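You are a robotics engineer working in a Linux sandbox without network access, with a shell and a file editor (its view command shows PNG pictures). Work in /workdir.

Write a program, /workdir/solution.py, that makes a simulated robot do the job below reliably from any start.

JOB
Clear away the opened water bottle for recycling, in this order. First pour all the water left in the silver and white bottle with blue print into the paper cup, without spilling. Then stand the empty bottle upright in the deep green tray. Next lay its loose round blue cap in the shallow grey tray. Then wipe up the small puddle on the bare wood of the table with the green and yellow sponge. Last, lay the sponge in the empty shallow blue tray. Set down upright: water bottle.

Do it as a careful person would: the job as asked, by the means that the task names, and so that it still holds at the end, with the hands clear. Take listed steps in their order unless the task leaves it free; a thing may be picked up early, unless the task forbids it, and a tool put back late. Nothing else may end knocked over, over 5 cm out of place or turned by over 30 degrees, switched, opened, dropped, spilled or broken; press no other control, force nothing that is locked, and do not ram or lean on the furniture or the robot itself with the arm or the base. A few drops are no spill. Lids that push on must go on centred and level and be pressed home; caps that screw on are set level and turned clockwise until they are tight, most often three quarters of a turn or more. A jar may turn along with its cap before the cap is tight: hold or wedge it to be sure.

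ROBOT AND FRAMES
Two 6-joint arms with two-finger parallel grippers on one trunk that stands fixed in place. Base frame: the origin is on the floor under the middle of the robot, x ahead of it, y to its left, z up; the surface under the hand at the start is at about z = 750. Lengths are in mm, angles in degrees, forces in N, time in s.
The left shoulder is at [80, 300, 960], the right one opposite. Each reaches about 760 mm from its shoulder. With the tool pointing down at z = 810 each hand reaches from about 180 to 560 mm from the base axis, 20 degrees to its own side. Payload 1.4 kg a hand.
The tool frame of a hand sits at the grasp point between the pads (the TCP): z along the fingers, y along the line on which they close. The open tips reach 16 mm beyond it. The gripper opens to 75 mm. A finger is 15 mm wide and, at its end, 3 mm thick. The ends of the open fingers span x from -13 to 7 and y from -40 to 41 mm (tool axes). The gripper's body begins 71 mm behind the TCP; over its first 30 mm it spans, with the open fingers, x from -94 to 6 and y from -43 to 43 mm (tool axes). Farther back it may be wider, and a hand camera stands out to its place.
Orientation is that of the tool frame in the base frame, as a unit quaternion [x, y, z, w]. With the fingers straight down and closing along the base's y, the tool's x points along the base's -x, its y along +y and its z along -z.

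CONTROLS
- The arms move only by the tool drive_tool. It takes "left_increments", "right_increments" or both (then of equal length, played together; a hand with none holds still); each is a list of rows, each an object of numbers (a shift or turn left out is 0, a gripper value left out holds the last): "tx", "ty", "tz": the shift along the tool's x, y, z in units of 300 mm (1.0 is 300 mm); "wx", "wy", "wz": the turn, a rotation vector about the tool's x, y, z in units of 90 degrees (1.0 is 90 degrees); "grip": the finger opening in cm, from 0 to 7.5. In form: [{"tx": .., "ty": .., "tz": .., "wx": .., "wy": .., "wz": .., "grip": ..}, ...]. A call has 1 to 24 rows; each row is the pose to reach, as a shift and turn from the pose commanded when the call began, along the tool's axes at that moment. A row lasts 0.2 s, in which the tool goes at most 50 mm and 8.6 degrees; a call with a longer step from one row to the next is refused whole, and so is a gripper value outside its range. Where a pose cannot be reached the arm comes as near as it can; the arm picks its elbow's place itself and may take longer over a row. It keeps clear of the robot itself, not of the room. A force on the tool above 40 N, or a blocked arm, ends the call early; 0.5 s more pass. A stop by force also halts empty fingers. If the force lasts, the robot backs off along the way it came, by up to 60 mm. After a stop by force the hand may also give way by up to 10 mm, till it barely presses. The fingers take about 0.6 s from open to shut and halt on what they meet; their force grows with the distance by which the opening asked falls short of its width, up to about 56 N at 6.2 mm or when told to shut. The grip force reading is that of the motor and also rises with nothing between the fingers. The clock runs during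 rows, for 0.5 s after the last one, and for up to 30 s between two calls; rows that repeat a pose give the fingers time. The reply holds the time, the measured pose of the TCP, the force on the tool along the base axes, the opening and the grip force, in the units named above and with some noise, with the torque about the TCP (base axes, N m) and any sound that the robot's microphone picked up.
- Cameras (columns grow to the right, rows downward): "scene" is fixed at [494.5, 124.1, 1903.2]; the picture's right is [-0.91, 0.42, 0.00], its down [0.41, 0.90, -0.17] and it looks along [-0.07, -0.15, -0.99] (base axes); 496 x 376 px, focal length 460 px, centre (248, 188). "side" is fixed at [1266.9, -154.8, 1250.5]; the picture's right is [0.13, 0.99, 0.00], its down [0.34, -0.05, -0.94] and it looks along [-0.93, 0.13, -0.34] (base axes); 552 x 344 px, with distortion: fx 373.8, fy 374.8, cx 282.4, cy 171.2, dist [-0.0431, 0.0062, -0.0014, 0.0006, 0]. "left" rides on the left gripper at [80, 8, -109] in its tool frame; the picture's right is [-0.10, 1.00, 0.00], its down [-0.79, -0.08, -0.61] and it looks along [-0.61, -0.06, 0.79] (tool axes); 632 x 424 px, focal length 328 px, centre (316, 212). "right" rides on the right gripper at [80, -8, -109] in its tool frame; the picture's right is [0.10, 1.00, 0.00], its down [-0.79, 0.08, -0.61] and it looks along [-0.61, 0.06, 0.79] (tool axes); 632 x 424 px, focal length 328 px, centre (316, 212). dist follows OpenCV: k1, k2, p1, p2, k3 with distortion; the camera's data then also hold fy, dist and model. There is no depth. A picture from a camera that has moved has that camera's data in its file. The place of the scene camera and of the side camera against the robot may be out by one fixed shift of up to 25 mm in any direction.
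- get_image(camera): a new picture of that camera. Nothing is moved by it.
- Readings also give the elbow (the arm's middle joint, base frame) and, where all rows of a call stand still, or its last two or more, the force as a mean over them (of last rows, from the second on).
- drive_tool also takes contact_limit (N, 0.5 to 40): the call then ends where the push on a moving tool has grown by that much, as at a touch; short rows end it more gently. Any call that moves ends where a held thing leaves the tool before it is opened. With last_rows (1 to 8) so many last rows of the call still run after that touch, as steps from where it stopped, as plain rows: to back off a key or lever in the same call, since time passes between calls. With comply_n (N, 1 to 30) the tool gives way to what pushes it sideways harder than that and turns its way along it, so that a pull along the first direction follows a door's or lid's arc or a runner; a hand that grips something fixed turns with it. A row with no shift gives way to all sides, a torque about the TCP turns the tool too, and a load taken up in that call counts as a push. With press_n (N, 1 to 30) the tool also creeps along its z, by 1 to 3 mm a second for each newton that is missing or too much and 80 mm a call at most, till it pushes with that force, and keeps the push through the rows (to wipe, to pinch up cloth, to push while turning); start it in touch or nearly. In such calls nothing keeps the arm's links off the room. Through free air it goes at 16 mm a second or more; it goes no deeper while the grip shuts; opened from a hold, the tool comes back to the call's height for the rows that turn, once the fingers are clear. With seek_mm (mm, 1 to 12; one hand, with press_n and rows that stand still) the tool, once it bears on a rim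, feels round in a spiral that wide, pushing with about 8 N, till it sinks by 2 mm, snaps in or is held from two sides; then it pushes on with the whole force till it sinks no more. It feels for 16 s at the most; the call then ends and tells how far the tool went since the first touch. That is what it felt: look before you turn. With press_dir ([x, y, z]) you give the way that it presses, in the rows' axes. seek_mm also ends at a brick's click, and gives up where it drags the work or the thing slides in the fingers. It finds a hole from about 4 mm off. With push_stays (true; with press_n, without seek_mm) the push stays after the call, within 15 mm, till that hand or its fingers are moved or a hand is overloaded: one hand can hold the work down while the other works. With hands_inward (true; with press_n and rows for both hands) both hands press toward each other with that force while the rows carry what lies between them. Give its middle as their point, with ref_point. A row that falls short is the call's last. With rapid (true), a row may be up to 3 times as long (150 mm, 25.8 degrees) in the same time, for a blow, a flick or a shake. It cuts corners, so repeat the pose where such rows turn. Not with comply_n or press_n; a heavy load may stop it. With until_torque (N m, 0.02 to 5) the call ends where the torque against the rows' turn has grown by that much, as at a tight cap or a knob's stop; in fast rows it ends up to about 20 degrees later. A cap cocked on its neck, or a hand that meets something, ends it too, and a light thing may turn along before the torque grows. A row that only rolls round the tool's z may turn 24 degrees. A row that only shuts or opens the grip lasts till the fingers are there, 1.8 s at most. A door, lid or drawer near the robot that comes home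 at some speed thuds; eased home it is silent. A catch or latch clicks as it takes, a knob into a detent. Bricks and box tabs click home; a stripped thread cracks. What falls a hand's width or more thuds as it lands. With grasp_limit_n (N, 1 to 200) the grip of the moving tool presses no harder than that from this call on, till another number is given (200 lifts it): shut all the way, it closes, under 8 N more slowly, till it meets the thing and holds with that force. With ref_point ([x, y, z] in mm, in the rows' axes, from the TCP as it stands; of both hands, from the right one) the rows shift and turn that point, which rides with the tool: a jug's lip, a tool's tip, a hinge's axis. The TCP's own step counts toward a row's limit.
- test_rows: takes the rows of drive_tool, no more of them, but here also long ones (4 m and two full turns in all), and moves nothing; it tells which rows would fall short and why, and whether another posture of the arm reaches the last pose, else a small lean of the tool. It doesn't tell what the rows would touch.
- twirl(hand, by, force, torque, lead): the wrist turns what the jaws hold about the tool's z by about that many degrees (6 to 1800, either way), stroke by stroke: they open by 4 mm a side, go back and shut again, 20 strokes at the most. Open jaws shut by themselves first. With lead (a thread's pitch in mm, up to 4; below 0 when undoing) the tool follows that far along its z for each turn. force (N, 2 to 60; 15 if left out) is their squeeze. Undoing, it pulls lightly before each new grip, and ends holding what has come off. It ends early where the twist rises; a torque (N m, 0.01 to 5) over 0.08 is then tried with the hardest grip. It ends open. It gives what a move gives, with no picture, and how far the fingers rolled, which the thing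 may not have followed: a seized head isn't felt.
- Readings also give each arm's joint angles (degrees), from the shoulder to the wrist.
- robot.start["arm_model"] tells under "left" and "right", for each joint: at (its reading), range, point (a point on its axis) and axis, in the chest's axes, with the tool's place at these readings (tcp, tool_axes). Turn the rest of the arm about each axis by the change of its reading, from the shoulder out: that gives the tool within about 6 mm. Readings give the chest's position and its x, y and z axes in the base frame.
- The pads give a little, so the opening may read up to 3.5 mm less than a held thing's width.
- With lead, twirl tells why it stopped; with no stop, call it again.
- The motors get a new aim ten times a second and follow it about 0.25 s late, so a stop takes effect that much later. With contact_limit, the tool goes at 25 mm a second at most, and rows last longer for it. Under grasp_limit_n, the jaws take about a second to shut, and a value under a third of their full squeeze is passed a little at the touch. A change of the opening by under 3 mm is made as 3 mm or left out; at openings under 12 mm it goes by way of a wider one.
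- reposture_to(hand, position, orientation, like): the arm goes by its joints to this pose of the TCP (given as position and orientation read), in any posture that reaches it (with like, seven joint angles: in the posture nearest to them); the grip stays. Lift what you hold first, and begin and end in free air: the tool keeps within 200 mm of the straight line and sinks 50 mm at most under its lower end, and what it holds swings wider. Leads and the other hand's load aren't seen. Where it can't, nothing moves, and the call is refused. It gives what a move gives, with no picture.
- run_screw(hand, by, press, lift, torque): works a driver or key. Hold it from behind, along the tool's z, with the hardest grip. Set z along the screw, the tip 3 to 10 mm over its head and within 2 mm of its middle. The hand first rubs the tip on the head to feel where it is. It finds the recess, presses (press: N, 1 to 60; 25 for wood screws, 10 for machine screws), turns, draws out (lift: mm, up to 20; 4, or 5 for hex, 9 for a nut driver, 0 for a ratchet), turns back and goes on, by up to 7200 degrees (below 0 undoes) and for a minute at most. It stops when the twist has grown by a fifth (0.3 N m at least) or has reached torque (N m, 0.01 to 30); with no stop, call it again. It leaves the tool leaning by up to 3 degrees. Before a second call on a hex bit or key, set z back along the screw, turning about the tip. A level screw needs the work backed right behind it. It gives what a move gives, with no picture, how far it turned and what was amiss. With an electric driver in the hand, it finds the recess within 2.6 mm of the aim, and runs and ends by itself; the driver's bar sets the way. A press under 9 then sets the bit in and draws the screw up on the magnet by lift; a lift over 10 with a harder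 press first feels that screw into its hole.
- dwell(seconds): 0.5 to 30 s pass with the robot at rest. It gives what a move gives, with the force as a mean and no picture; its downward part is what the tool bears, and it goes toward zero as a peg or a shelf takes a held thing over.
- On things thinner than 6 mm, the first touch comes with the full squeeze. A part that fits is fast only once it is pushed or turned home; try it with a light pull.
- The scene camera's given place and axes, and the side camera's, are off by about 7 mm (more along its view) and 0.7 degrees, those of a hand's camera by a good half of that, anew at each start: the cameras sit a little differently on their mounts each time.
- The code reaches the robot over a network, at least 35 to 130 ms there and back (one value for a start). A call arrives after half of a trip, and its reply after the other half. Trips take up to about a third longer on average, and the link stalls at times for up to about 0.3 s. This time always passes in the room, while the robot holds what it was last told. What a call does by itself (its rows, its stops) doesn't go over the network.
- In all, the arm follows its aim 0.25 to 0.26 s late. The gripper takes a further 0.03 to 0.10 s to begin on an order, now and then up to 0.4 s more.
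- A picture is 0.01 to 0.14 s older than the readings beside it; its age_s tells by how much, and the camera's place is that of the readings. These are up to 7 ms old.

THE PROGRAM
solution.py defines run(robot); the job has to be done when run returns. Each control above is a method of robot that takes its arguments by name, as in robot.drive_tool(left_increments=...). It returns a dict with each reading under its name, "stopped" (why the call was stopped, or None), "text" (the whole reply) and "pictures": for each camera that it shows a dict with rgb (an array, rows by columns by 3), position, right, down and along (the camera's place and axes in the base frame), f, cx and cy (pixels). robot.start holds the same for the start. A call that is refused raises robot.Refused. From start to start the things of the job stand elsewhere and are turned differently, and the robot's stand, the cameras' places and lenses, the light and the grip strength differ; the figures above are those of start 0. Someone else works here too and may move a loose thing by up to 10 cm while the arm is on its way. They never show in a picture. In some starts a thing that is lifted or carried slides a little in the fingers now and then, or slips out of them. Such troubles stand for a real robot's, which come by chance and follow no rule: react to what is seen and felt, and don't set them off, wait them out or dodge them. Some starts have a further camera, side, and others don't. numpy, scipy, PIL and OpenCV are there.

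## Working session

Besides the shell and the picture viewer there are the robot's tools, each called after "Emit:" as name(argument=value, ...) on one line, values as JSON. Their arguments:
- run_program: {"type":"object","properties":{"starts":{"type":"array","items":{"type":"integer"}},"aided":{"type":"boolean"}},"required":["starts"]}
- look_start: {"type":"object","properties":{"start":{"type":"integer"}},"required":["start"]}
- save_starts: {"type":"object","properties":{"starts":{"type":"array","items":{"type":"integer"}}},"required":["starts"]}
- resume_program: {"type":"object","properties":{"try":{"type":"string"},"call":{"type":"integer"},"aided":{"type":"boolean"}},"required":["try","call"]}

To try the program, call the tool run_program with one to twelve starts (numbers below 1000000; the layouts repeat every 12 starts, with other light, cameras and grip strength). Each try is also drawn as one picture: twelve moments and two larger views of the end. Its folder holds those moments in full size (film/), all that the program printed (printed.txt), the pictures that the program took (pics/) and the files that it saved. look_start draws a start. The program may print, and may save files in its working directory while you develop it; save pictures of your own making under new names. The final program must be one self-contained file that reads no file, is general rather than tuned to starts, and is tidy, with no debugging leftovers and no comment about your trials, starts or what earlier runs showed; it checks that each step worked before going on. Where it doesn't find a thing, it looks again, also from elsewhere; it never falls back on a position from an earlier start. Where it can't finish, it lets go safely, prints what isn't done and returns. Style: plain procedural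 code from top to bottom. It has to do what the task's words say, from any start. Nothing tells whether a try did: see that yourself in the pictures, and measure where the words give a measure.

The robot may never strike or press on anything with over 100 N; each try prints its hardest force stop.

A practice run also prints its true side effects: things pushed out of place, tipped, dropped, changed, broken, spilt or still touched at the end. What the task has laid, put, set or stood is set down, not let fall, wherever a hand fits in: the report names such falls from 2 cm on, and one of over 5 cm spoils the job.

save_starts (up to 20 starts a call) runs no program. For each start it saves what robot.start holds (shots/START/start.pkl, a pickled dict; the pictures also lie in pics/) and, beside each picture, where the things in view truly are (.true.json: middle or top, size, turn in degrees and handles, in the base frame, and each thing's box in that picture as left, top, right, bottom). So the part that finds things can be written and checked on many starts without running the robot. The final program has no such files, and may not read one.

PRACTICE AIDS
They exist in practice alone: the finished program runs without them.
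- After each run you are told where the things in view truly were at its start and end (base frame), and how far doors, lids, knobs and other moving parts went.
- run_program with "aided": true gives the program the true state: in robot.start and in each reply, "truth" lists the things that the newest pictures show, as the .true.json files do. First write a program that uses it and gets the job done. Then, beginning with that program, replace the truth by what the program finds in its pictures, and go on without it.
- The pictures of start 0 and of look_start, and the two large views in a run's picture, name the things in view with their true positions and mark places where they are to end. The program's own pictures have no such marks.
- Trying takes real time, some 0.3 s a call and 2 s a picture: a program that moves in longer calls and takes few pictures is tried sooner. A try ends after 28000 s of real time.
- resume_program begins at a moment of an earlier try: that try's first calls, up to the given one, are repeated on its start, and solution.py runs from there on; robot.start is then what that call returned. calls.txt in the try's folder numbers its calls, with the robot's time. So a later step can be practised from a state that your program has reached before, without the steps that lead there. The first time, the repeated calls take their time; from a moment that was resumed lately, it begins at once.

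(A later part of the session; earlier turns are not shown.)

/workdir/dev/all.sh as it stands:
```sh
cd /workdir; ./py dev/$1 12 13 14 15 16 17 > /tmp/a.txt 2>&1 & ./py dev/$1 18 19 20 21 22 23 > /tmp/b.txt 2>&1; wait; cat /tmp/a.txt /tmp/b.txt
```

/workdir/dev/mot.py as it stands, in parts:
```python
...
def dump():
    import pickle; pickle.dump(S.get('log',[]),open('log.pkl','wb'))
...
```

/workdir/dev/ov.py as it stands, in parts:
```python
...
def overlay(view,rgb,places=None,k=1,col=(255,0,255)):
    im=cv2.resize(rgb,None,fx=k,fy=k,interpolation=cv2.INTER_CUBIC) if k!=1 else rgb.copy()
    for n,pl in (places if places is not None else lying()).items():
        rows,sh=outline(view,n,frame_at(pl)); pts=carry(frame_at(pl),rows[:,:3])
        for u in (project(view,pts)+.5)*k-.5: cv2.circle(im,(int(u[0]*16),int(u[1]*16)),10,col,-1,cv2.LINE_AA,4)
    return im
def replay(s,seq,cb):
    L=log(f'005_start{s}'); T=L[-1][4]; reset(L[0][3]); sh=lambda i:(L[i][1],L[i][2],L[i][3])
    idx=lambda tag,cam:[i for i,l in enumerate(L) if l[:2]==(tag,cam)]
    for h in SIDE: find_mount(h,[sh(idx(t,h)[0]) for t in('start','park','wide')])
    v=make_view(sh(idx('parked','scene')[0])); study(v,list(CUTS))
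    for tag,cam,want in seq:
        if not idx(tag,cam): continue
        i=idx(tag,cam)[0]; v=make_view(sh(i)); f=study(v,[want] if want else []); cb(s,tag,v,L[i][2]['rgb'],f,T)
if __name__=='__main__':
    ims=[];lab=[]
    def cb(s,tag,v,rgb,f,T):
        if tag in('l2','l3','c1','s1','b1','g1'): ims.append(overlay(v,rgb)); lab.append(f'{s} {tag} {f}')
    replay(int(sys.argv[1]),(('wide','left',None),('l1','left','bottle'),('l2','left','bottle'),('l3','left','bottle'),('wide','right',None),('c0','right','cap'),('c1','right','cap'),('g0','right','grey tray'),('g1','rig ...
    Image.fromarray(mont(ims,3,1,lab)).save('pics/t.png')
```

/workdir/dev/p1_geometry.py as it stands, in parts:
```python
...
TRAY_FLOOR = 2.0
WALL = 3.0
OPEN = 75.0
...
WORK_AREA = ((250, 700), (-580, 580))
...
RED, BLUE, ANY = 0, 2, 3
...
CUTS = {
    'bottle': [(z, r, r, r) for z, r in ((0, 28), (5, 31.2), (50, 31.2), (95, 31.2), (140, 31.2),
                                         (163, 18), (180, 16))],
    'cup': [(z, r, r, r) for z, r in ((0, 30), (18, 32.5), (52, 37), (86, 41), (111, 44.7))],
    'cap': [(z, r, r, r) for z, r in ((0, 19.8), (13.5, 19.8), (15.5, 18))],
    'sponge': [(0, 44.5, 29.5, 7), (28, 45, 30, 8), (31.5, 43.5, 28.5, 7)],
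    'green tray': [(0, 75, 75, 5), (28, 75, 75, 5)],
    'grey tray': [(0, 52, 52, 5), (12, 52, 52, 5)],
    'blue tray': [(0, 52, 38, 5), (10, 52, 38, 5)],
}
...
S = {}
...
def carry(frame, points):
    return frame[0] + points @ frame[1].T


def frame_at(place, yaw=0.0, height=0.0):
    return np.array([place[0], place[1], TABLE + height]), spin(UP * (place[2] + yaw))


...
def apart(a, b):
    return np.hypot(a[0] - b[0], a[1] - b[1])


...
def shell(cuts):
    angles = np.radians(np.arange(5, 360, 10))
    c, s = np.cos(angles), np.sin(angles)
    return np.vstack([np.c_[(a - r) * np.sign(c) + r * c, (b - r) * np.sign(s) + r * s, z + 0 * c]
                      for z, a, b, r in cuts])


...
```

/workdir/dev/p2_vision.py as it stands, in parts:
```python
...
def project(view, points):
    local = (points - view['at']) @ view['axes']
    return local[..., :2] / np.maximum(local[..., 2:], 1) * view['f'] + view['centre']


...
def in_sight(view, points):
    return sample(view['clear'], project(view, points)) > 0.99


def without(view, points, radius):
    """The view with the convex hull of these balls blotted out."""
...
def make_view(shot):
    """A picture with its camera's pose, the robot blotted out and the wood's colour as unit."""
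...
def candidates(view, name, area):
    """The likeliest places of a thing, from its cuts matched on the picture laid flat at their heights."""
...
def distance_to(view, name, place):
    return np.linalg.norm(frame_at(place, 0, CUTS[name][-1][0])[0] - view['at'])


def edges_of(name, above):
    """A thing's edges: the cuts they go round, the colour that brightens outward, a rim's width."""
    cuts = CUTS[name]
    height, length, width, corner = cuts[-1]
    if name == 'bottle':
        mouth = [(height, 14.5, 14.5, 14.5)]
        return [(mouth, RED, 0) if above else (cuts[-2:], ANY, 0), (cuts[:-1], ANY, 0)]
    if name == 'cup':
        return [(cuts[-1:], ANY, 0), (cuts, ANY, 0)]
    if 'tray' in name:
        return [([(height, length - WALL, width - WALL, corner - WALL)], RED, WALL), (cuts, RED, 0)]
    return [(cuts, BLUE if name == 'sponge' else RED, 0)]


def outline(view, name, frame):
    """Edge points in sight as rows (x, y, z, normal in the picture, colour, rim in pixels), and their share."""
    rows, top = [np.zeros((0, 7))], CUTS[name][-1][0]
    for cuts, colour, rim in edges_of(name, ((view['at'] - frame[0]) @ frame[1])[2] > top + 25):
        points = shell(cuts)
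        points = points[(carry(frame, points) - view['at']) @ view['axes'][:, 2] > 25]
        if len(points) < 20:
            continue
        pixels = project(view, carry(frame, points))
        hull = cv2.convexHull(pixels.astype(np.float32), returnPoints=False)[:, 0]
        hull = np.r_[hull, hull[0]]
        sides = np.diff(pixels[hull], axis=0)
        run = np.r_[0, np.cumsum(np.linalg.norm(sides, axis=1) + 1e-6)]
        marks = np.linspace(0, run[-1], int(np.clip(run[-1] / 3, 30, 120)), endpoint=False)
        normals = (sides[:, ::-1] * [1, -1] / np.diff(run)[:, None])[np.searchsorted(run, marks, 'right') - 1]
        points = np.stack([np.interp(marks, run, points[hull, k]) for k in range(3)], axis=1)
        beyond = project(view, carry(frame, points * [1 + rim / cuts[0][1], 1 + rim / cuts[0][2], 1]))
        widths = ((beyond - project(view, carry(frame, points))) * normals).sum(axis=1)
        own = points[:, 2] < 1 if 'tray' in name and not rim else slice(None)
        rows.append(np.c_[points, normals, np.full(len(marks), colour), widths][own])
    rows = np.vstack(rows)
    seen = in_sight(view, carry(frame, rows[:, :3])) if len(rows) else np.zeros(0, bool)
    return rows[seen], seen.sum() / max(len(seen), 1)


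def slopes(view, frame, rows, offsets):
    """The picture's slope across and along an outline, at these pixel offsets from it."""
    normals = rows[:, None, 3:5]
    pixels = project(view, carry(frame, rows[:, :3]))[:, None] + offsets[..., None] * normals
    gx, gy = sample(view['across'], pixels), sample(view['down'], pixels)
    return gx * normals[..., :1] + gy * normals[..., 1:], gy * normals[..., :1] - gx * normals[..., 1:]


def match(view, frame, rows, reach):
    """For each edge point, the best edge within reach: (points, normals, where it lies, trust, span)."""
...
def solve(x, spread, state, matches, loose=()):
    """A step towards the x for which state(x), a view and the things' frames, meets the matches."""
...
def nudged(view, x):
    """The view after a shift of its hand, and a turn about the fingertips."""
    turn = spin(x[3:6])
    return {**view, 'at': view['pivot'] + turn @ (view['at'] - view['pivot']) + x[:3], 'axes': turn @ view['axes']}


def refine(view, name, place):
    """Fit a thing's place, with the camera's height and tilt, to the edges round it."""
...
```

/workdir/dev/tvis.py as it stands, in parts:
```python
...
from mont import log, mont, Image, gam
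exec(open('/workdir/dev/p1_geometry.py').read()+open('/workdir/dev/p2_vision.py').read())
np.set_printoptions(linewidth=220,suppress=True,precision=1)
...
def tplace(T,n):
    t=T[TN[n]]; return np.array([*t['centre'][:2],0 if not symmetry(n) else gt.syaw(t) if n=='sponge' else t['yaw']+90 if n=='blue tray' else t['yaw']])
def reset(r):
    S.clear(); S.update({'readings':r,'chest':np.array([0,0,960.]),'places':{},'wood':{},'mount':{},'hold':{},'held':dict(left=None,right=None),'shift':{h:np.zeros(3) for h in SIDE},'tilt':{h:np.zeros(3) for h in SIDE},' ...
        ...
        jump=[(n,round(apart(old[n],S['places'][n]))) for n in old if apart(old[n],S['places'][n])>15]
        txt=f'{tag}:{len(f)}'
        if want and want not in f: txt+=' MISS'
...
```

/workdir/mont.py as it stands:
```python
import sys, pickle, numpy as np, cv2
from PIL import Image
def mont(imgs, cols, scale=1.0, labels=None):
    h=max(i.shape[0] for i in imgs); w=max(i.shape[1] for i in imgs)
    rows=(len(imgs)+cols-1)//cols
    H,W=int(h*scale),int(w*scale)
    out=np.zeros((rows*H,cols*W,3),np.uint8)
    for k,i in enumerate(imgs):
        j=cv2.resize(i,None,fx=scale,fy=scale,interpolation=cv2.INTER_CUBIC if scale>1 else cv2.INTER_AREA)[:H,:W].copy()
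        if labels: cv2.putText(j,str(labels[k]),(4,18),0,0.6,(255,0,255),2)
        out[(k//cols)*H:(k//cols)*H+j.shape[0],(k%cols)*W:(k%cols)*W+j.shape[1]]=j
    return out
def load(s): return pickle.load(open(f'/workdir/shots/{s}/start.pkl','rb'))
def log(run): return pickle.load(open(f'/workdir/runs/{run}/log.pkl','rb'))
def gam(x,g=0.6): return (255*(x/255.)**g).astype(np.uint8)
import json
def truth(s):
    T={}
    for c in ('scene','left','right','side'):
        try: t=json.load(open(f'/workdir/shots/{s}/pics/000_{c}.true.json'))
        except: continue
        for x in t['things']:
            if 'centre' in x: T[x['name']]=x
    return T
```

```bash
cd /workdir && sed -i 's/^WALL = 3.0/WALL = 2.0/' dev/p1_geometry.py && cat > dev/tv2.py <<'EOF'
import tvis
from tvis import *
from ov import replay, overlay
SEQ=(('wide','left',None),('l1','left','bottle'),('l2','left','bottle'),('l3','left','bottle'),('wide','right',None),('watch','right','cup'),('c0','right','cap'),('c1','right','cap'),('g0','right','grey tray'),('g1','right','grey tray'),('s0','right','sponge'),('s1','right','sponge'),('b0','right','blue tray'),('b1','right','blue tray'))
WANT={t:w for t,c,w in SEQ}
def truefit(v,T,f):
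    """camera with all things at true places"""
    off=np.mean([tplace(T,n)[:2]-S['places'][n][:2] for n in f[:1]],0); v={**v,'at':v['at']+[*off,0],'pivot':v['pivot']+[*off,0]}
    names=sorted(CUTS,key=lambda n:distance_to(v,n,tplace(T,n))); x=np.zeros(6); use=[]
    for reach in (14,10,7,4,2.5,1.5,1.2):
        now=rest=nudged(v,x); ms=[];fr=[];use=[]
        for n in names:
            F=frame_at(tplace(T,n)); rows,sh=outline(rest,n,F); d=distance_to(v,n,tplace(T,n))
            if len(rows)>15 and d<480: ms.append(match(rest,F,rows,reach*max(1,d/200))); fr.append(F); use.append(n)
            rest=without(rest,carry(F,shell(CUTS[n])),1)
        x=solve(x,[20,20,20,4,4,4],lambda x:(nudged(v,x),fr),ms)
    return nudged(v,x),use
if __name__=='__main__':
  for s in map(int,sys.argv[1:]):
    line=[]
    def cb(s,tag,v,rgb,f,T):
        w=WANT[tag]; txt=f'{tag}:{len(f)}'
        if w and w not in f: txt+=' MISS'
        elif w:
            g,use=truefit(v,T,[w]); z=CUTS[w][-1][0]/2; a=(frame_at(S['places'][w],0,z)[0]-v['at'])@v['axes']; b=(frame_at(tplace(T,w),0,z)[0]-g['at'])@g['axes']; d=(a-b)@b/np.linalg.norm(b)
            txt+=f'/{len(use)}({np.sqrt(((a-b)**2).sum()-d*d):.1f},{d:.0f},z{S["shift"][v["camera"]][2]:.0f})'
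        line.append(txt)
    replay(s,SEQ,cb); print(s,*line)
EOF
dev/all.sh tv2.py
```

```text
12 wide:3 l1:3/3(1.1,-3,z5) l2:1/2(2.0,-5,z8) l3:0 MISS wide:5 watch:4/4(1.0,4,z-8) c0:2/4(0.1,2,z-4) c1:1/4(0.1,-0,z-4) g0:1/1(0.0,-1,z-2) g1:1/1(0.0,0,z-3) s0:4/4(2.1,-1,z-1) s1:3/4(1.8,-11,z-11) b0:3/3(0.8,-9,z-13) b1:1/3(0.0,-0,z-3)
13 wide:3 l1:5/4(0.5,-0,z-4) l2:3/5(0.3,-1,z-6) l3:1/2(0.5,0,z-8) wide:5 watch:5/3(5.1,13,z-4) c0:2/5(2.0,-4,z-8) c1:1/5(0.1,-2,z-2) g0:1/1(0.1,-1,z-0) g1:1/1(0.0,-0,z-1) s0:4/4(1.6,-11,z-14) s1:2/4(1.7,-10,z-10) b0:2/3(0.3,2,z0) b1:2/3(0.1,2,z-0)
14 wide:3 l1:3/4(1.9,-1,z-7) l2:2/2(4.2,-2,z-9) l3:0 MISS wide:5 watch:4/4(3.9,10,z-3) c0:2/5(0.6,-8,z-17) c1:2/6(0.6,-23,z-20) g0:1/2(0.7,-4,z-7) g1:1/1(0.1,-1,z-3) s0:3/5(0.4,-15,z-15) s1:2/5(2.5,-13,z-14) b0:1/2(0.2,-4,z-7) b1:1/2(0.1,-1,z-2)
15 wide:3 l1:5/4(0.4,1,z-3) l2:3/4(0.7,-1,z-8) l3:1/4(0.3,0,z-10) wide:5 watch:5/4(3.2,11,z-0) c0:3/5(1.4,-10,z-14) c1:2/6(0.1,-9,z-7) g0:1/2(0.6,-1,z1) g1:1/1(0.1,-0,z1) s0:2/4(2.5,-16,z-13) s1:2/3(0.1,0,z-11) b0:4/5(0.1,-3,z-2) b1:2/3(0.5,2,z1)
16 wide:2 l1:4/4(1.3,-2,z5) l2:2/2(0.3,-1,z9) l3:0 MISS wide:5 watch:4/3(3.5,9,z-8) c0:3/4(0.2,-1,z-12) c1:1/3(0.5,-5,z-8) g0:1/1(0.1,-1,z-3) g1:1/1(0.0,-0,z-3) s0:1/3(0.1,1,z-16) s1:1/3(0.4,0,z-14) b0:2/2(1.0,-2,z-1) b1:2/2(0.1,1,z-0)
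17 wide:3 l1:4/2(0.9,2,z-0) l2:2/3(5.0,6,z-1) l3:0 MISS wide:4 watch:4/2(5.0,-20,z7) c0:2/5(0.6,-2,z8) c1:1/4(0.1,2,z8) g0:1/2(0.9,5,z12) g1:1/2(0.1,0,z8) s0:3/3(0.6,4,z-5) s1:1/3(1.6,-1,z-5) b1:1/1(0.0,-0,z4)
18 wide:2 l1:5/4(2.8,-1,z-4) l2:2/3(1.0,-2,z-10) l3:0 MISS wide:4 watch:4/3(13.4,-20,z-9) c0:1/3(0.2,-4,z-1) c1:1/5(0.1,-1,z-0) g0:1/1(0.0,-1,z2) g1:1/1(0.0,-0,z1) s0:3/3(0.6,-0,z-16) s1:1/3(0.3,-0,z-12) b0:2/3(0.7,4,z3) b1:1/4(0.1,1,z4)
19 wide:4 l1:3/4(1.9,6,z-3) l2:3/4(6.0,17,z-9) l3:0 MISS wide:5 watch:5/4(4.5,8,z-8) c0:4/5(0.2,-5,z-14) c1:1/5(0.3,-2,z-10) g0:1/2(0.2,-2,z-6) g1:1/2(0.0,-0,z-5) s0:3/4(1.9,-11,z-18) s1:1/4(2.2,-11,z-13) b0:1/2(0.2,-1,z-5) b1:2/2(0.1,1,z-4)
20 wide:3 l1:4/4(0.4,-8,z4) l2:2/2(0.7,-2,z11) l3:0 MISS wide:5 watch:4/3(11.8,-22,z-5) c0:1/4(0.0,-0,z-3) c1:1/3(0.0,-1,z-2) g0:1/2(0.5,-4,z2) g1:1/2(0.1,-0,z2) s0:3/5(1.8,-12,z-14) s1:1/4(1.8,-12,z-12) b0:1/1(0.3,-5,z-6) b1:1/1(0.1,-1,z0)
21 wide:3 l1:4/4(0.9,0,z-4) l2:2/2(1.3,4,z-9) l3:0 MISS wide:5 watch:5/3(0.5,3,z3) c0:2/5(0.6,-1,z1) c1:1/4(0.2,-3,z2) g0:1/1(0.1,1,z6) g1:1/1(0.0,0,z5) s0:3/5(2.3,-9,z-5) s1:2/5(2.4,-14,z-8) b0:1/2(0.1,-2,z-0) b1:1/1(0.1,-1,z2)
22 wide:3 l1:3/4(0.7,3,z-2) l2:2/2(0.0,1,z-5) l3:0 MISS wide:5 watch:5/3(2.6,2,z-7) c0:2/5(1.0,-5,z-8) c1:1/5(0.1,-0,z-10) g0:1/1(0.0,-0,z-5) g1:1/1(0.0,-0,z-7) s0:3/6(2.7,-3,z-7) s1:3/6(1.7,-8,z-14) b0:3/4(4.0,-6,z-5) b1:2/3(0.1,0,z-3)
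23 wide:3 l1:2/2(2.0,4,z1) l2:2/2(0.5,2,z-3) l3:0 MISS wide:5 watch:4/2(11.4,-6,z1) c0:1/5(1.4,5,z1) c1:1/3(0.4,-3,z0) g0:1/1(0.0,-0,z2) g1:1/1(0.0,-0,z2) s0:2/2(0.3,3,z-13) s1:1/2(0.3,0,z-10) b0:3/3(0.2,-2,z-5) b1:1/3(0.1,-1,z2)
```

```bash
cd /workdir && cat > /tmp/z.py <<'EOF'
from tv2 import *
from scipy.optimize import least_squares
import os
if not os.path.exists('/tmp/V2.pkl'):
    V=[]
    def cb(s,tag,v,rgb,f,T):
        if f:
            g,use=truefit(v,T,[WANT[tag]] if WANT[tag] in f else f); V.append((s,tag,{k:(x.astype(np.float16) if k in('image','across','down','clear') else x) for k,x in g.items()},use,{n:tplace(T,n) for n in CUTS}))
    for s in (12,13,15,16,19,21,22,23): replay(s,SEQ,cb)
    pickle.dump(V,open('/tmp/V2.pkl','wb'))
V=pickle.load(open('/tmp/V2.pkl','rb'))
reset({})
def shape(p):
    a,b,h,r0,e1,e2=p[:6]; CUTS['sponge']=[(0,a-e1,b-e1,7),(3,a,b,8),(h-3,a,b,8),(h,a-e2,b-e2,7)]
    r,h,e=p[6:9]; CUTS['cap']=[(0,r,r,r),(h-2,r,r,r),(h,r-e,r-e,r-e)]
    r0,r1,h=p[9:12]; CUTS['cup']=[(z*h,r,r,r) for z,r in [(k,r0+(r1-1.5-r0)*k) for k in (0,.16,.47,.77)]+[(1,r1)]]
    rb,hs,rn,hn,rt=p[12:17]; CUTS['bottle']=[(z,r,r,r) for z,r in ((0,28),(5,rb),(50,rb),(95,rb),(hs,rb),(hn,rn),(180,rt))]
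    a,h=p[17:19]; CUTS['green tray']=[(0,a,a,5),(h,a,a,5)]
p=np.array([46,31,33,8,1,1.5, 19.8,15.5,1.8, 30,44.7,111, 31.2,140,18,163,16, 75,28.])
X=[np.zeros(6) for v in V]
def frames(v,P): return {n:frame_at(P[n]) for n in P}
for it,reach in enumerate((5,4,3,2,1.5,1.5,1.2,1.2)):
    H=np.eye(len(p))*.3; g=np.zeros(len(p)); tot=[]
    for i,(s,tag,v,use,P) in enumerate(V):
        if len(use)<2: continue
        shape(p); v={k:(x.astype(np.float32) if k in('image','across','down','clear') else x) for k,x in v.items()}
        now=rest=nudged(v,X[i]); J=[];R=[];W=[]; k=len(use)
        for j,n in enumerate(use):
            shape(p); F=frame_at(P[n]); rows,sh=outline(rest,n,F)
            if len(rows)>15:
                pts,nn,tg,tr,sp=match(rest,F,rows,reach); r=(project(now,carry(F,pts))*nn).sum(1)-tg; E=np.zeros((len(r),len(p)+6+2*k))
                c0=np.array(CUTS[n])
                def warp(c):
                    z=np.interp(pts[:,2],c0[:,0],c[:,0]); sx,sy=[np.interp(pts[:,2],c0[:,0],c[:,m]/c0[:,m]) for m in (1,2)]; return np.c_[pts[:,0]*sx,pts[:,1]*sy,z]
                for m in range(len(p)):
                    q=p.copy(); q[m]+=.01; shape(q); E[:,m]=((project(now,carry(F,warp(np.array(CUTS[n]))))*nn).sum(1)-tg-r)*100
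                for m in range(6): E[:,len(p)+m]=((project(nudged(v,X[i]+np.eye(6)[m]*.01),carry(F,pts))*nn).sum(1)-tg-r)*100
                for m in range(2): E[:,len(p)+6+2*j+m]=((project(now,carry(F,pts)+np.eye(3)[m]*.01)*nn).sum(1)-tg-r)*100
                J.append(E);R.append(r);W.append(tr/(1+(r/(.6*sp))**2)**2); tot+=list(np.minimum(abs(r),2))
            shape(p); rest=without(rest,carry(F,shell(CUTS[n])),1)
        if not J: continue
        J,R,W=np.vstack(J),np.concatenate(R),np.concatenate(W); A=J.T@(J*W[:,None])+np.diag([0]*len(p)+[.003]*3+[.05]*3+[3]*(2*k)); b=J.T@(W*R); m=len(p)
        Ai=np.linalg.inv(A[m:,m:]); H+=A[:m,:m]-A[:m,m:]@Ai@A[m:,:m]; g+=b[:m]-A[:m,m:]@Ai@b[m:]; V[i]=(s,tag,V[i][2],use,P); X[i]=X[i]-(Ai@b[m:])[:6]
    p=p-np.linalg.solve(H,g); print(reach,round(np.mean(tot),2),p)
EOF
./py /tmp/z.py
```

```text
5 0.68 [ 47.1  32.   31.7   8.    0.5   1.6  19.7  15.9   1.7  30.   44.7 111.5  31.3 141.6  18.9 162.3  16.7  75.   28. ]
4 0.57 [ 47.3  32.3  31.5   8.    0.6   1.5  19.7  15.9   1.7  30.   44.6 111.8  31.4 142.7  19.4 162.   17.4  75.   28.1]
3 0.44 [ 47.3  32.4  31.5   8.    0.6   1.4  19.7  15.9   1.6  30.   44.6 111.9  31.5 143.   19.7 161.8  18.   74.9  28.1]
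2 0.36 [ 47.3  32.5  31.4   8.    0.6   1.4  19.7  15.9   1.6  30.   44.6 112.   31.5 143.3  19.8 161.9  18.5  75.   28.1]
1.5 0.31 [ 47.4  32.5  31.4   8.    0.6   1.3  19.7  15.9   1.6  30.   44.6 112.1  31.5 143.5  19.8 162.   18.8  75.   28.1]
1.5 0.31 [ 47.4  32.5  31.4   8.    0.6   1.3  19.7  15.9   1.6  30.   44.6 112.2  31.6 143.6  19.7 162.1  19.2  75.   28.1]
1.2 0.28 [ 47.4  32.5  31.4   8.    0.6   1.3  19.7  15.9   1.6  30.   44.6 112.2  31.6 143.7  19.6 162.3  19.6  75.   28.1]
1.2 0.27 [ 47.4  32.6  31.3   8.    0.6   1.3  19.7  15.9   1.6  30.   44.6 112.2  31.6 143.8  19.5 162.4  20.   75.   28.1]
```

```bash
cd /workdir && cat > /tmp/edit.py <<'EOF'
s=open('/workdir/dev/p1_geometry.py').read()
a=s.index("    'bottle': [(z, r"); b=s.index("    'green tray': [(0")
s=s[:a]+"""    'bottle': [(z, r, r, r) for z, r in ((0, 28), (5, 31.5), (50, 31.5), (95, 31.5), (143.5, 31.5),
                                         (163, 18), (180, 16.5))],
    'cup': [(z, r, r, r) for z, r in ((0, 30), (18, 32.1), (52, 36.2), (86, 40.2), (112, 44.6))],
    'cap': [(z, r, r, r) for z, r in ((0, 19.7), (14, 19.7), (16, 18))],
    'sponge': [(0, 46.8, 32, 7), (3, 47.4, 32.6, 8), (28.5, 47.4, 32.6, 8), (31.4, 46, 31.3, 7)],
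"""+s[b:]
open('/workdir/dev/p1_geometry.py','w').write(s)
EOF
./py /tmp/edit.py; cat > /tmp/z.py <<'EOF'
from tv2 import *
ims=[];lab=[]
def cb(s,tag,v,rgb,f,T):
    if tag in('l1','l2','l3'):
        fits=[refine(v,'bottle',S['places']['bottle']+o) for o in [np.zeros(3),*shell([(0,9,9,9)])[::6]]]
        print(s,tag,f,[(round(x['quality'],2),round(x['share'],2)) if x else None for x in fits])
        b=max((x for x in fits if x),key=lambda x:x['quality'])
        im=overlay(b['view'],gam(rgb,.7),{'bottle':b['place']},k=2); ims.append(im[60:600,430:850]); lab.append(f'{s} {tag}')
for s in (12,17,19,20): replay(s,SEQ[:4],cb)
Image.fromarray(mont([ims[i] for i in (1,4,7,10,2,5,8,11)],4,1,[lab[i] for i in (1,4,7,10,2,5,8,11)])).save('pics/t.png')
EOF
./py /tmp/z.py | sed 's/np.float64//g'
```

```text
12 l1 ['bottle', 'cup', 'grey tray'] [((0.56), (1.0)), ((0.56), (1.0)), ((0.56), (1.0)), ((0.56), (1.0)), ((0.49), (1.0)), ((0.09), (1.0)), ((0.53), (1.0))]
12 l2 ['bottle'] [((0.71), (0.64)), ((0.7), (0.66)), ((0.69), (0.65)), ((0.69), (0.65)), ((0.7), (0.66)), ((0.48), (0.73)), ((0.48), (0.73))]
12 l3 [] [((0.31), (0.61)), ((0.33), (0.62)), ((-0.11), (0.65)), ((-0.07), (0.61)), ((0.06), (0.66)), ((0.05), (0.65)), ((0.15), (0.7))]
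17 l1 ['bottle', 'cap', 'sponge', 'grey tray'] [((0.6), (1.0)), ((0.59), (1.0)), ((0.25), (1.0)), ((0.61), (1.0)), ((0.6), (1.0)), ((0.37), (1.0)), ((0.55), (1.0))]
17 l2 ['bottle', 'cap'] [((0.63), (0.81)), ((0.47), (0.75)), ((0.48), (0.83)), ((0.49), (0.75)), ((0.64), (0.81)), ((0.28), (0.7)), ((0.64), (0.81))]
17 l3 [] [((0.28), (0.72)), ((0.29), (0.72)), ((0.28), (0.73)), ((0.35), (0.72)), ((0.09), (0.7)), ((-0.01), (0.73)), ((0.28), (0.72))]
19 l1 ['bottle', 'cap', 'sponge'] [((0.49), (1.0)), ((0.5), (1.0)), ((0.5), (1.0)), ((0.49), (1.0)), ((0.48), (1.0)), ((0.02), (1.0)), ((0.47), (1.0))]
19 l2 ['bottle', 'cup', 'cap'] [((0.65), (0.81)), ((0.49), (0.86)), ((0.48), (0.86)), ((0.65), (0.81)), ((0.64), (0.81)), ((0.11), (0.8)), ((0.65), (0.81))]
19 l3 ['bottle'] [((0.48), (0.77)), ((0.37), (0.81)), ((0.4), (0.82)), ((0.5), (0.77)), ((0.48), (0.8)), ((0.15), (0.73)), ((0.45), (0.8))]Traceback (most recent call last):
  File "/tmp/z.py", line 9, in <module>
    for s in (12,17,19,20): replay(s,SEQ[:4],cb)
                            ~~~~~~^^^^^^^^^^^^^^
  File "/workdir/dev/ov.py", line 15, in replay
    i=idx(tag,cam)[0]; v=make_view(sh(i)); f=study(v,[want] if want else []); cb(s,tag,v,L[i][2]['rgb'],f,T)
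                                                                              ~~^^^^^^^^^^^^^^^^^^^^^^^^^^^^
  File "/tmp/z.py", line 5, in cb
    fits=[refine(v,'bottle',S['places']['bottle']+o) for o in [np.zeros(3),*shell([(0,9,9,9)])[::6]]]
                            ~~~~~~~~~~~^^^^^^^^^^
KeyError: 'bottle'
```

View /workdir/pics/t.png

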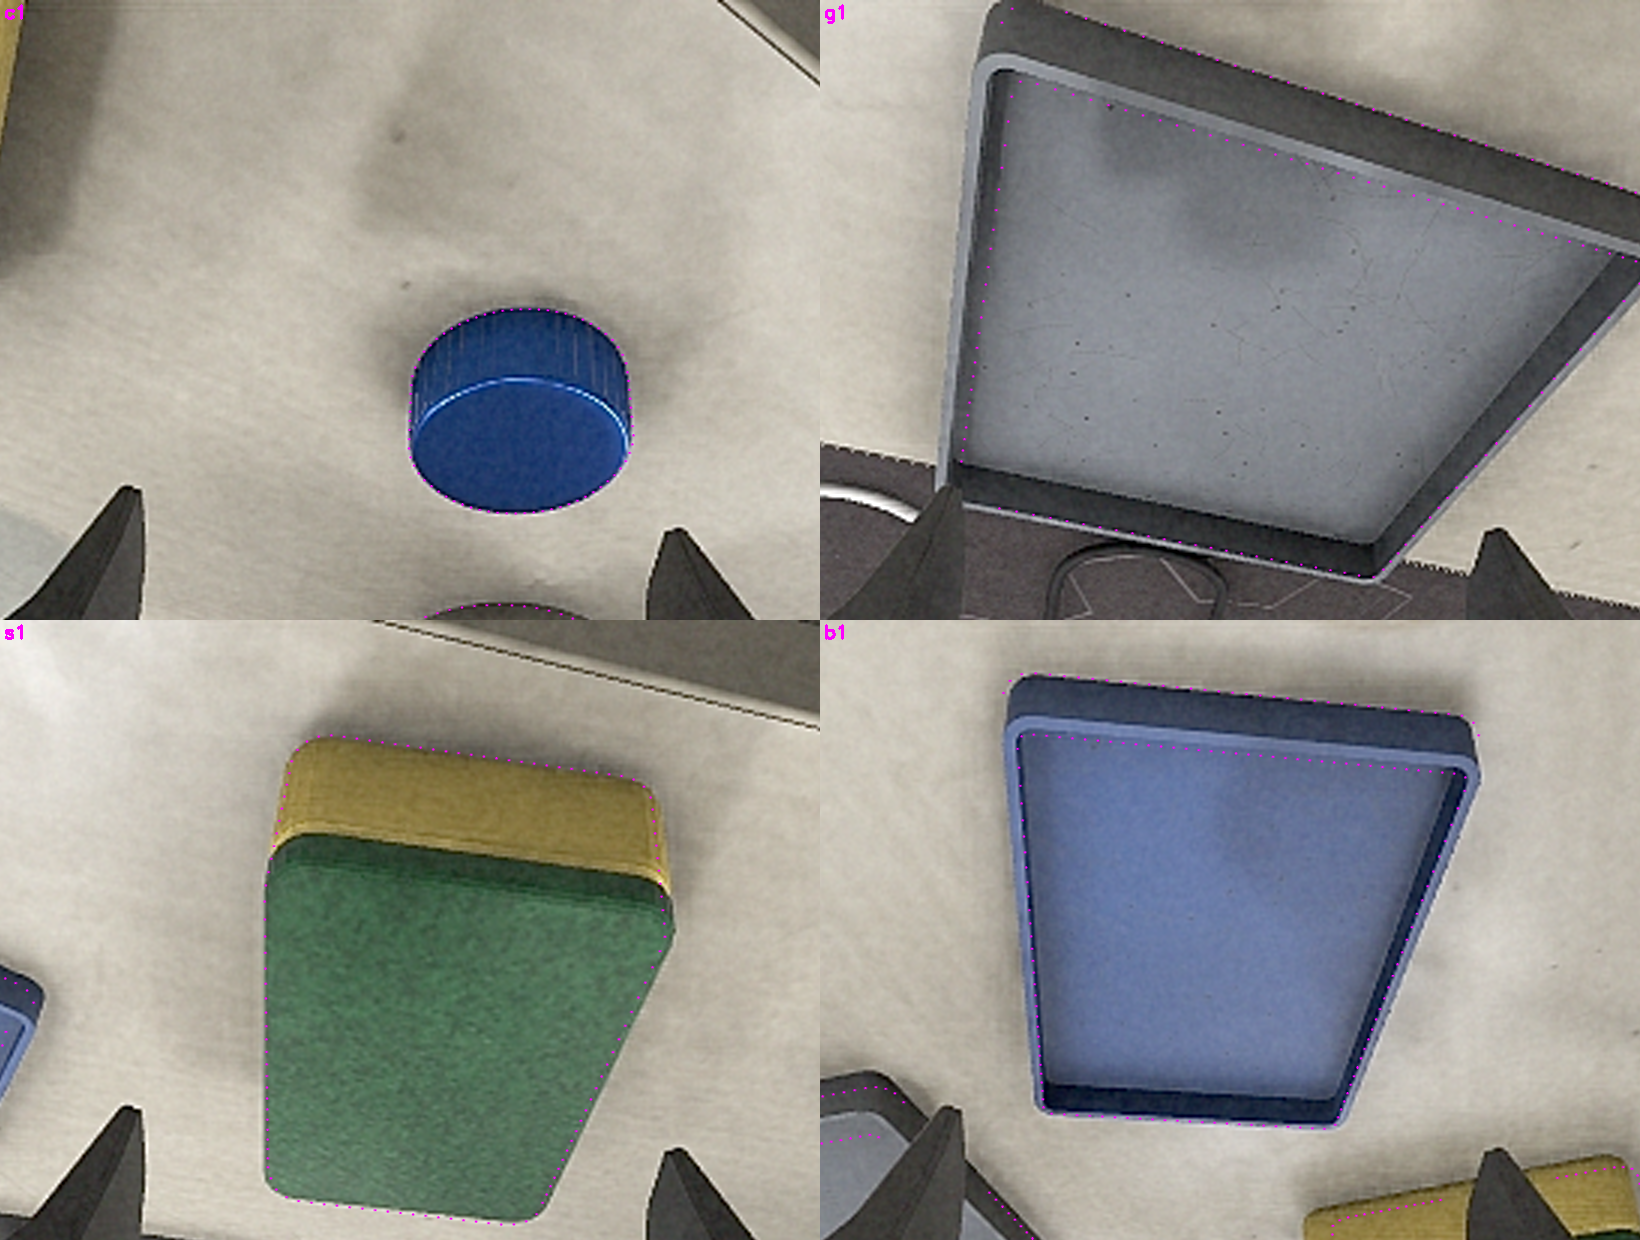

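```bash
cd /workdir && sed -i 's/(12,17,19,20)/(12,17,19,21)/' /tmp/z.py && rm pics/t.png && ./py /tmp/z.py >/dev/null
```

```text
(no output)
```

View /workdir/pics/t.png

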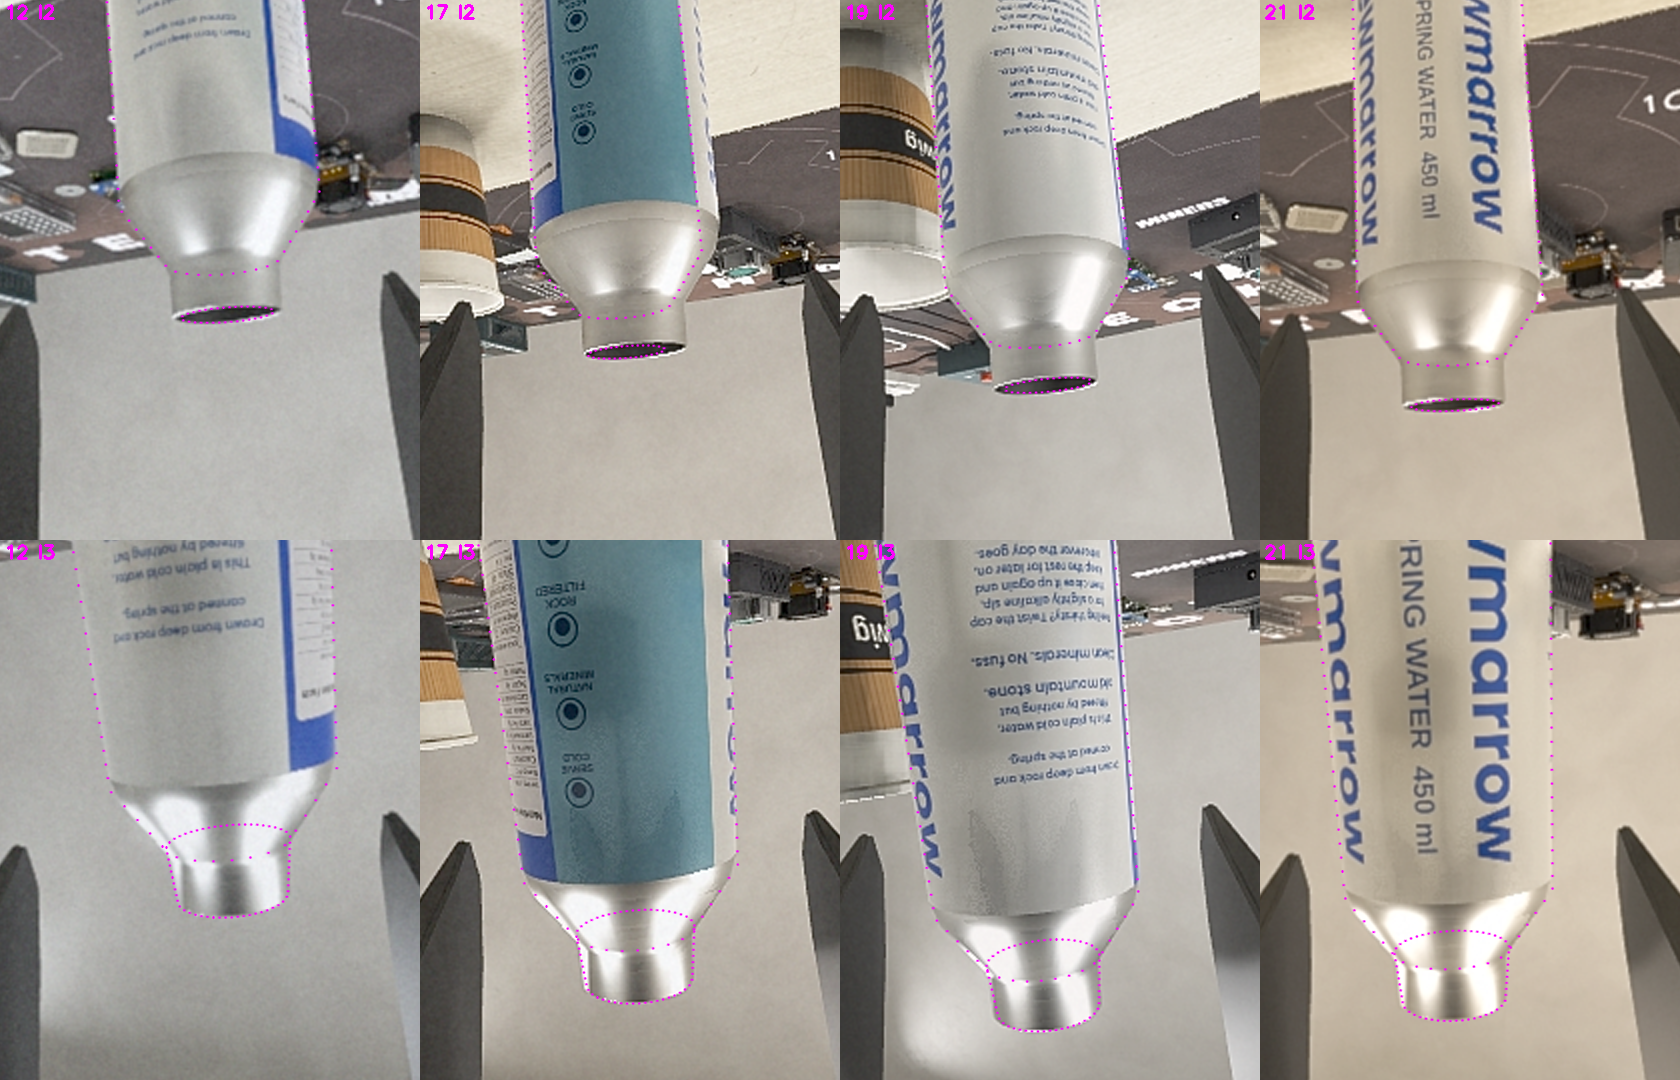

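```bash
cd /workdir && cat > /tmp/edit.py <<'EOF'
s=open('/workdir/dev/p2_vision.py').read()
a=s.index('def edges_of'); b=s.index('def slopes')
s=s[:a]+'''def edges_of(name, above):
    """A thing's edges: cuts they go round, heights they span, colour that brightens outward, rim width."""
    cuts = CUTS[name]
    top, length, width, corner = cuts[-1]
    if name == 'bottle':
        neck = cuts[-2][0]
        mouth = [([(top, 15.6, 15.6, 15.6)], (0, top), RED, 0)] if above else []
        return mouth + [(cuts[-2:], (neck + 1, top - above), ANY, 0), (cuts[:-1], (0, neck - 1), ANY, 0)]
    if name == 'cup':
        return [(cuts[-1:], (0, top), ANY, 0), (cuts, (0, top - 1), ANY, 0)]
    if 'tray' in name:
        return [([(top, length - WALL, width - WALL, corner - WALL)], (0, top), RED, WALL), (cuts, (0, 1), RED, 0)]
    return [(cuts, (0, top), BLUE if name == 'sponge' else RED, 0)]


def outline(view, name, frame):
    """Edge points in sight as rows (x, y, z, normal in the picture, colour, rim in pixels), and their share."""
    rows, above = [np.zeros((0, 7))], ((view['at'] - frame[0]) @ frame[1])[2] > CUTS[name][-1][0] + 15
    for cuts, (low, high), colour, rim in edges_of(name, above):
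        points = shell(cuts)
        points = points[(carry(frame, points) - view['at']) @ view['axes'][:, 2] > 25]
        if len(points) < 20:
            continue
        pixels = project(view, carry(frame, points))
        hull = cv2.convexHull(pixels.astype(np.float32), returnPoints=False)[:, 0]
        hull = np.r_[hull, hull[0]]
        sides = np.diff(pixels[hull], axis=0)
        run = np.r_[0, np.cumsum(np.linalg.norm(sides, axis=1) + 1e-6)]
        marks = np.linspace(0, run[-1], int(np.clip(run[-1] / 3, 40, 120)), endpoint=False)
        normals = (sides[:, ::-1] * [1, -1] / np.diff(run)[:, None])[np.searchsorted(run, marks, 'right') - 1]
        points = np.stack([np.interp(marks, run, points[hull, k]) for k in range(3)], axis=1)
        beyond = project(view, carry(frame, points * [1 + rim / cuts[0][1], 1 + rim / cuts[0][2], 1]))
        widths = ((beyond - project(view, carry(frame, points))) * normals).sum(axis=1)
        real = (points[:, 2] > low - 0.1) & (points[:, 2] < high + 0.1)
        rows.append(np.c_[points, normals, np.full(len(marks), colour), widths][real])
    rows = np.vstack(rows)
    seen = in_sight(view, carry(frame, rows[:, :3])) if len(rows) else np.zeros(0, bool)
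    return rows[seen], seen.sum() / max(len(seen), 1)


'''+s[b:]
open('/workdir/dev/p2_vision.py','w').write(s)
s=open('/workdir/dev/p1_geometry.py').read()
s=s.replace("(163, 18), (180, 16.5)","(163.5, 17.2), (180, 16.8)")
open('/workdir/dev/p1_geometry.py','w').write(s)
EOF
./py /tmp/edit.py; cat > dev/tq.py <<'EOF'
from tvis import *
for s in map(int,sys.argv[1:]):
    L=log(f'005_start{s}'); T=L[-1][4]; reset(L[0][3]); sh=lambda i:(L[i][1],L[i][2],L[i][3])
    idx=lambda tag,cam:[i for i,l in enumerate(L) if l[:2]==(tag,cam)]
    v=make_view(sh(idx('parked','scene')[0])); out=[]
    for n in CUTS:
        fs=[f for f in (refine(v,n,c) for c in candidates(v,n,WORK_AREA)) if f]
        good=[f['quality'] for f in fs if apart(f['place'],tplace(T,n))<45]; bad=[(f['quality'],min(CUTS,key=lambda m:apart(f['place'],tplace(T,m))) if min(apart(f['place'],tplace(T,m)) for m in CUTS)<50 else '') for f in fs if apart(f['place'],tplace(T,n))>=45]
        b=max(bad,default=(0,'')); out.append(f"{n[:6]} {max(good,default=-1):.2f}/{b[0]:.2f}{b[1][:3] if b[0]>.3 else ''}")
    print(s,*out)
EOF
dev/all.sh tq.py; dev/all.sh tv2.py
```

```text
12 bottle 0.62/0.48cup cup 0.87/0.33bot cap 0.95/0.03 sponge 0.80/0.35 green  0.91/0.00 grey t 0.74/0.04 blue t 0.93/0.01
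13 bottle 0.52/0.48cup cup 0.91/0.30 cap 0.93/0.02 sponge 0.77/0.35 green  0.95/0.00 grey t 0.81/0.25 blue t 0.87/0.04
14 bottle 0.45/0.05 cup 0.73/0.26 cap 0.91/0.05 sponge 0.80/0.34gre green  0.80/0.00 grey t 0.87/0.02 blue t 0.87/0.01
15 bottle 0.69/0.10 cup 0.76/0.37gre cap 0.89/0.02 sponge 0.91/0.35gre green  0.90/0.00 grey t 0.89/0.06 blue t 0.84/0.01
16 bottle 0.43/0.23 cup 0.77/0.22 cap 0.93/0.01 sponge 0.84/0.36gre green  0.94/0.00 grey t 0.89/0.26 blue t 0.92/0.01
17 bottle 0.52/0.34cup cup 0.79/0.31 cap 0.91/0.02 sponge 0.76/0.36gre green  0.91/0.21 grey t 0.75/0.25 blue t 0.90/0.01
18 bottle 0.58/0.32cup cup 0.84/0.24 cap 0.92/0.01 sponge 0.81/0.35 green  0.85/0.00 grey t 0.84/0.03 blue t 0.90/0.07
19 bottle 0.57/0.32cup cup 0.79/0.35 cap 0.95/0.01 sponge 0.72/0.33 green  0.97/0.36gre grey t 0.83/0.29 blue t 0.91/0.15
20 bottle 0.48/0.37cup cup 0.82/0.29 cap 0.94/0.01 sponge 0.68/0.35gre green  0.97/0.00 grey t 0.89/0.15 blue t 0.92/0.08
21 bottle 0.47/0.09 cup 0.66/0.40cup cap 0.93/0.02 sponge 0.84/0.36gre green  0.90/0.25 grey t 0.82/0.40 blue t 0.89/0.08
22 bottle 0.63/0.28 cup 0.88/0.29 cap 0.93/0.02 sponge 0.85/0.37gre green  0.83/0.34 grey t 0.90/0.00 blue t 0.91/0.21
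23 bottle 0.59/0.37cup cup 0.81/0.24 cap 0.91/0.01 sponge 0.85/0.35 green  0.94/0.00 grey t 0.77/0.21 blue t 0.92/0.04
12 wide:3 l1:3/3(0.8,-1,z5) l2:1/2(2.0,-4,z7) l3:1/2(1.9,-4,z14) wide:5 watch:4/4(0.9,7,z-4) c0:2/4(0.1,1,z-3) c1:1/4(0.0,-0,z-3) g0:1/1(0.0,-1,z-2) g1:1/1(0.0,0,z-3) s0:4/4(0.1,1,z-1) s1:3/4(0.3,0,z-2) b0:3/3(0.1,-0,z-3) b1:1/3(0.1,1,z-2)
13 wide:3 l1:5/4(0.2,1,z-2) l2:3/5(0.3,-0,z-7) l3:1/4(0.1,-1,z-10) wide:5 watch:5/3(0.7,7,z0) c0:2/5(0.1,4,z2) c1:1/5(0.0,1,z-0) g0:1/1(0.0,-1,z0) g1:1/1(0.0,-0,z-1) s0:4/4(0.3,1,z1) s1:2/4(0.1,0,z1) b0:3/3(0.2,-0,z0) b1:2/3(0.1,-0,z-0)
14 wide:3 l1:3/4(0.1,6,z-2) l2:1 MISS l3:0 MISS wide:5 watch:4/4(2.8,8,z-2) c0:2/5(0.2,1,z-3) c1:1/6(0.1,-1,z-5) g0:1/2(0.0,1,z-1) g1:1/1(0.0,-0,z-2) s0:3/5(0.1,0,z-3) s1:2/6(0.2,-0,z-3) b0:1/2(0.1,-1,z-3) b1:1/2(0.0,-0,z-1)
15 wide:3 l1:5/4(0.0,0,z-2) l2:3/4(0.4,-1,z-8) l3:1/4(0.3,0,z-10) wide:5 watch:5/4(2.0,8,z0) c0:3/5(0.1,0,z-0) c1:2/6(0.2,0,z0) g0:1/2(0.6,0,z2) g1:1/1(0.1,-0,z1) s0:2/4(0.1,0,z1) s1:2/4(0.3,1,z1) b0:4/5(0.1,1,z1) b1:2/3(0.1,0,z2)
16 wide:2 l1:4/4(1.4,-1,z6) l2:2/2(0.6,1,z9) l3:1/2(0.9,3,z12) wide:5 watch:4/3(2.7,3,z-7) c0:3/4(0.1,2,z-4) c1:1/3(0.0,0,z-6) g0:1/1(0.0,-1,z-2) g1:1/1(0.0,-0,z-3) s0:1/3(0.2,-1,z-3) s1:1/3(0.2,-0,z-3) b0:2/2(0.1,1,z-1) b1:2/2(0.1,0,z-0)
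17 wide:4 l1:4/3(0.6,0,z0) l2:2/3(4.3,8,z-0) l3:1/2(6.5,11,z-7) wide:4 watch:5/2(0.3,-3,z16) c0:2/5(0.4,6,z10) c1:1/4(0.0,3,z9) g0:1/2(0.9,4,z12) g1:1/2(0.0,0,z8) s0:3/3(1.0,2,z7) s1:2/3(0.1,0,z5) b1:1/1(0.0,-0,z5)
18 wide:2 l1:5/4(2.1,-1,z-5) l2:2/3(0.6,-1,z-9) l3:1/3(0.2,-1,z-13) wide:4 watch:4/3(1.8,4,z1) c0:1/3(0.2,1,z3) c1:1/5(0.2,1,z1) g0:1/1(0.1,-0,z2) g1:1/1(0.0,-0,z2) s0:3/3(0.5,-1,z-1) s1:1/3(0.1,-0,z-0) b0:3/3(0.3,0,z2) b1:1/4(0.1,0,z3)
19 wide:4 l1:3/4(1.5,-1,z-6) l2:3/4(1.8,5,z-10) l3:1/3(3.4,4,z-17) wide:5 watch:5/4(3.3,-1,z-6) c0:4/5(0.1,-0,z-5) c1:1/5(0.0,-0,z-7) g0:1/2(0.1,-0,z-4) g1:1/2(0.0,0,z-5) s0:2/3(0.2,-0,z-3) s1:1/4(0.1,-0,z-2) b0:2/2(0.1,1,z-3) b1:2/2(0.1,0,z-5)
20 wide:3 l1:2 MISS l2:1 MISS l3:0 MISS wide:5 watch:4/3(3.1,-0,z-0) c0:2/5(0.3,2,z1) c1:1/3(0.0,1,z0) g0:1/2(0.5,-4,z3) g1:1/2(0.1,0,z2) s0:3/5(0.1,0,z-1) s1:1/4(0.0,-0,z-1) b0:1/1(0.0,-1,z-0) b1:1/1(0.0,-0,z1)
21 wide:3 l1:3/4(0.4,1,z-3) l2:2/2(1.5,5,z-9) l3:1/2(0.6,-3,z-12) wide:5 watch:5/3(0.4,-0,z5) c0:2/5(0.1,1,z3) c1:1/4(0.0,1,z2) g0:1/1(0.1,1,z6) g1:1/1(0.0,0,z5) s0:3/5(0.1,1,z3) s1:2/5(0.1,0,z3) b0:1/2(0.0,-1,z1) b1:1/1(0.0,-0,z2)
22 wide:3 l1:3/5(0.3,2,z-0) l2:2/2(0.0,1,z-5) l3:1/2(1.3,-6,z-6) wide:5 watch:5/3(0.5,2,z-9) c0:2/5(0.1,-1,z-6) c1:1/5(0.0,-1,z-9) g0:1/1(0.1,-0,z-6) g1:1/1(0.0,-0,z-7) s0:3/6(0.1,-0,z-6) s1:3/6(0.2,-0,z-7) b0:3/4(0.1,0,z-4) b1:2/3(0.2,0,z-4)
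23 wide:3 l1:2/2(1.1,2,z0) l2:2/2(0.2,-0,z-3) l3:1/2(0.7,-1,z-3) wide:5 watch:4/3(14.8,-18,z1) c0:1/5(0.1,2,z2) c1:1/3(0.0,0,z0) g0:1/1(0.2,-0,z2) g1:1/1(0.0,0,z2) s0:2/3(0.0,-0,z0) s1:2/2(0.1,-0,z1) b0:3/3(0.3,0,z1) b1:1/3(0.1,0,z2)
```

```bash
cd /workdir && rm -f pics/t.png; cat > /tmp/z.py <<'EOF'
from tv2 import *
ims=[];lab=[]
def crop(v,rgb,pl,k,w=420,h=420):
    im=overlay(v,gam(rgb,.8),{'bottle':pl},k=k); c=(project(v,frame_at(pl,0,130)[0][None])[0]*k).astype(int)
    im=np.pad(im,((h,h),(w,w),(0,0))); return im[c[1]+h//2:c[1]+h+h//2,c[0]+w//2:c[0]+w+w//2]
def cb(s,tag,v,rgb,f,T):
    if tag=='wide':
        if 'bottle' not in S['places']: S['places']['bottle']=tplace(T,'bottle')+np.r_[(S['places']['cup']-tplace(T,'cup'))[:2],0]
        return
    fits=[refine(v,'bottle',S['places']['bottle']+o) for o in [np.zeros(3),*shell([(0,9,9,9)])[::6]]]
    b=max((x for x in fits if x),key=lambda x:x['quality'])
    ims.append(crop(b['view'],rgb,b['place'],2)); lab.append(f"{s} {tag} {b['quality']:.2f}")
for s in (14,17,20):
    L=log(f'005_start{s}'); T=L[-1][4]; reset(L[0][3]); l=[l for l in L if l[0]=='parked'][0]; v=make_view((l[1],l[2],l[3]))
    b=max([f for f in (refine(v,'bottle',c) for c in candidates(v,'bottle',WORK_AREA)) if f and apart(f['place'],tplace(T,'bottle'))<45],key=lambda f:f['quality'])
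    ims.append(crop(v,l[2]['rgb'],b['place'],7)); lab.append(f"{b['quality']:.2f}")
    replay(s,SEQ[:4],cb)
Image.fromarray(mont(ims,4,1,lab)).save('pics/t.png')
EOF
./py /tmp/z.py
```

```text
(no output)
```

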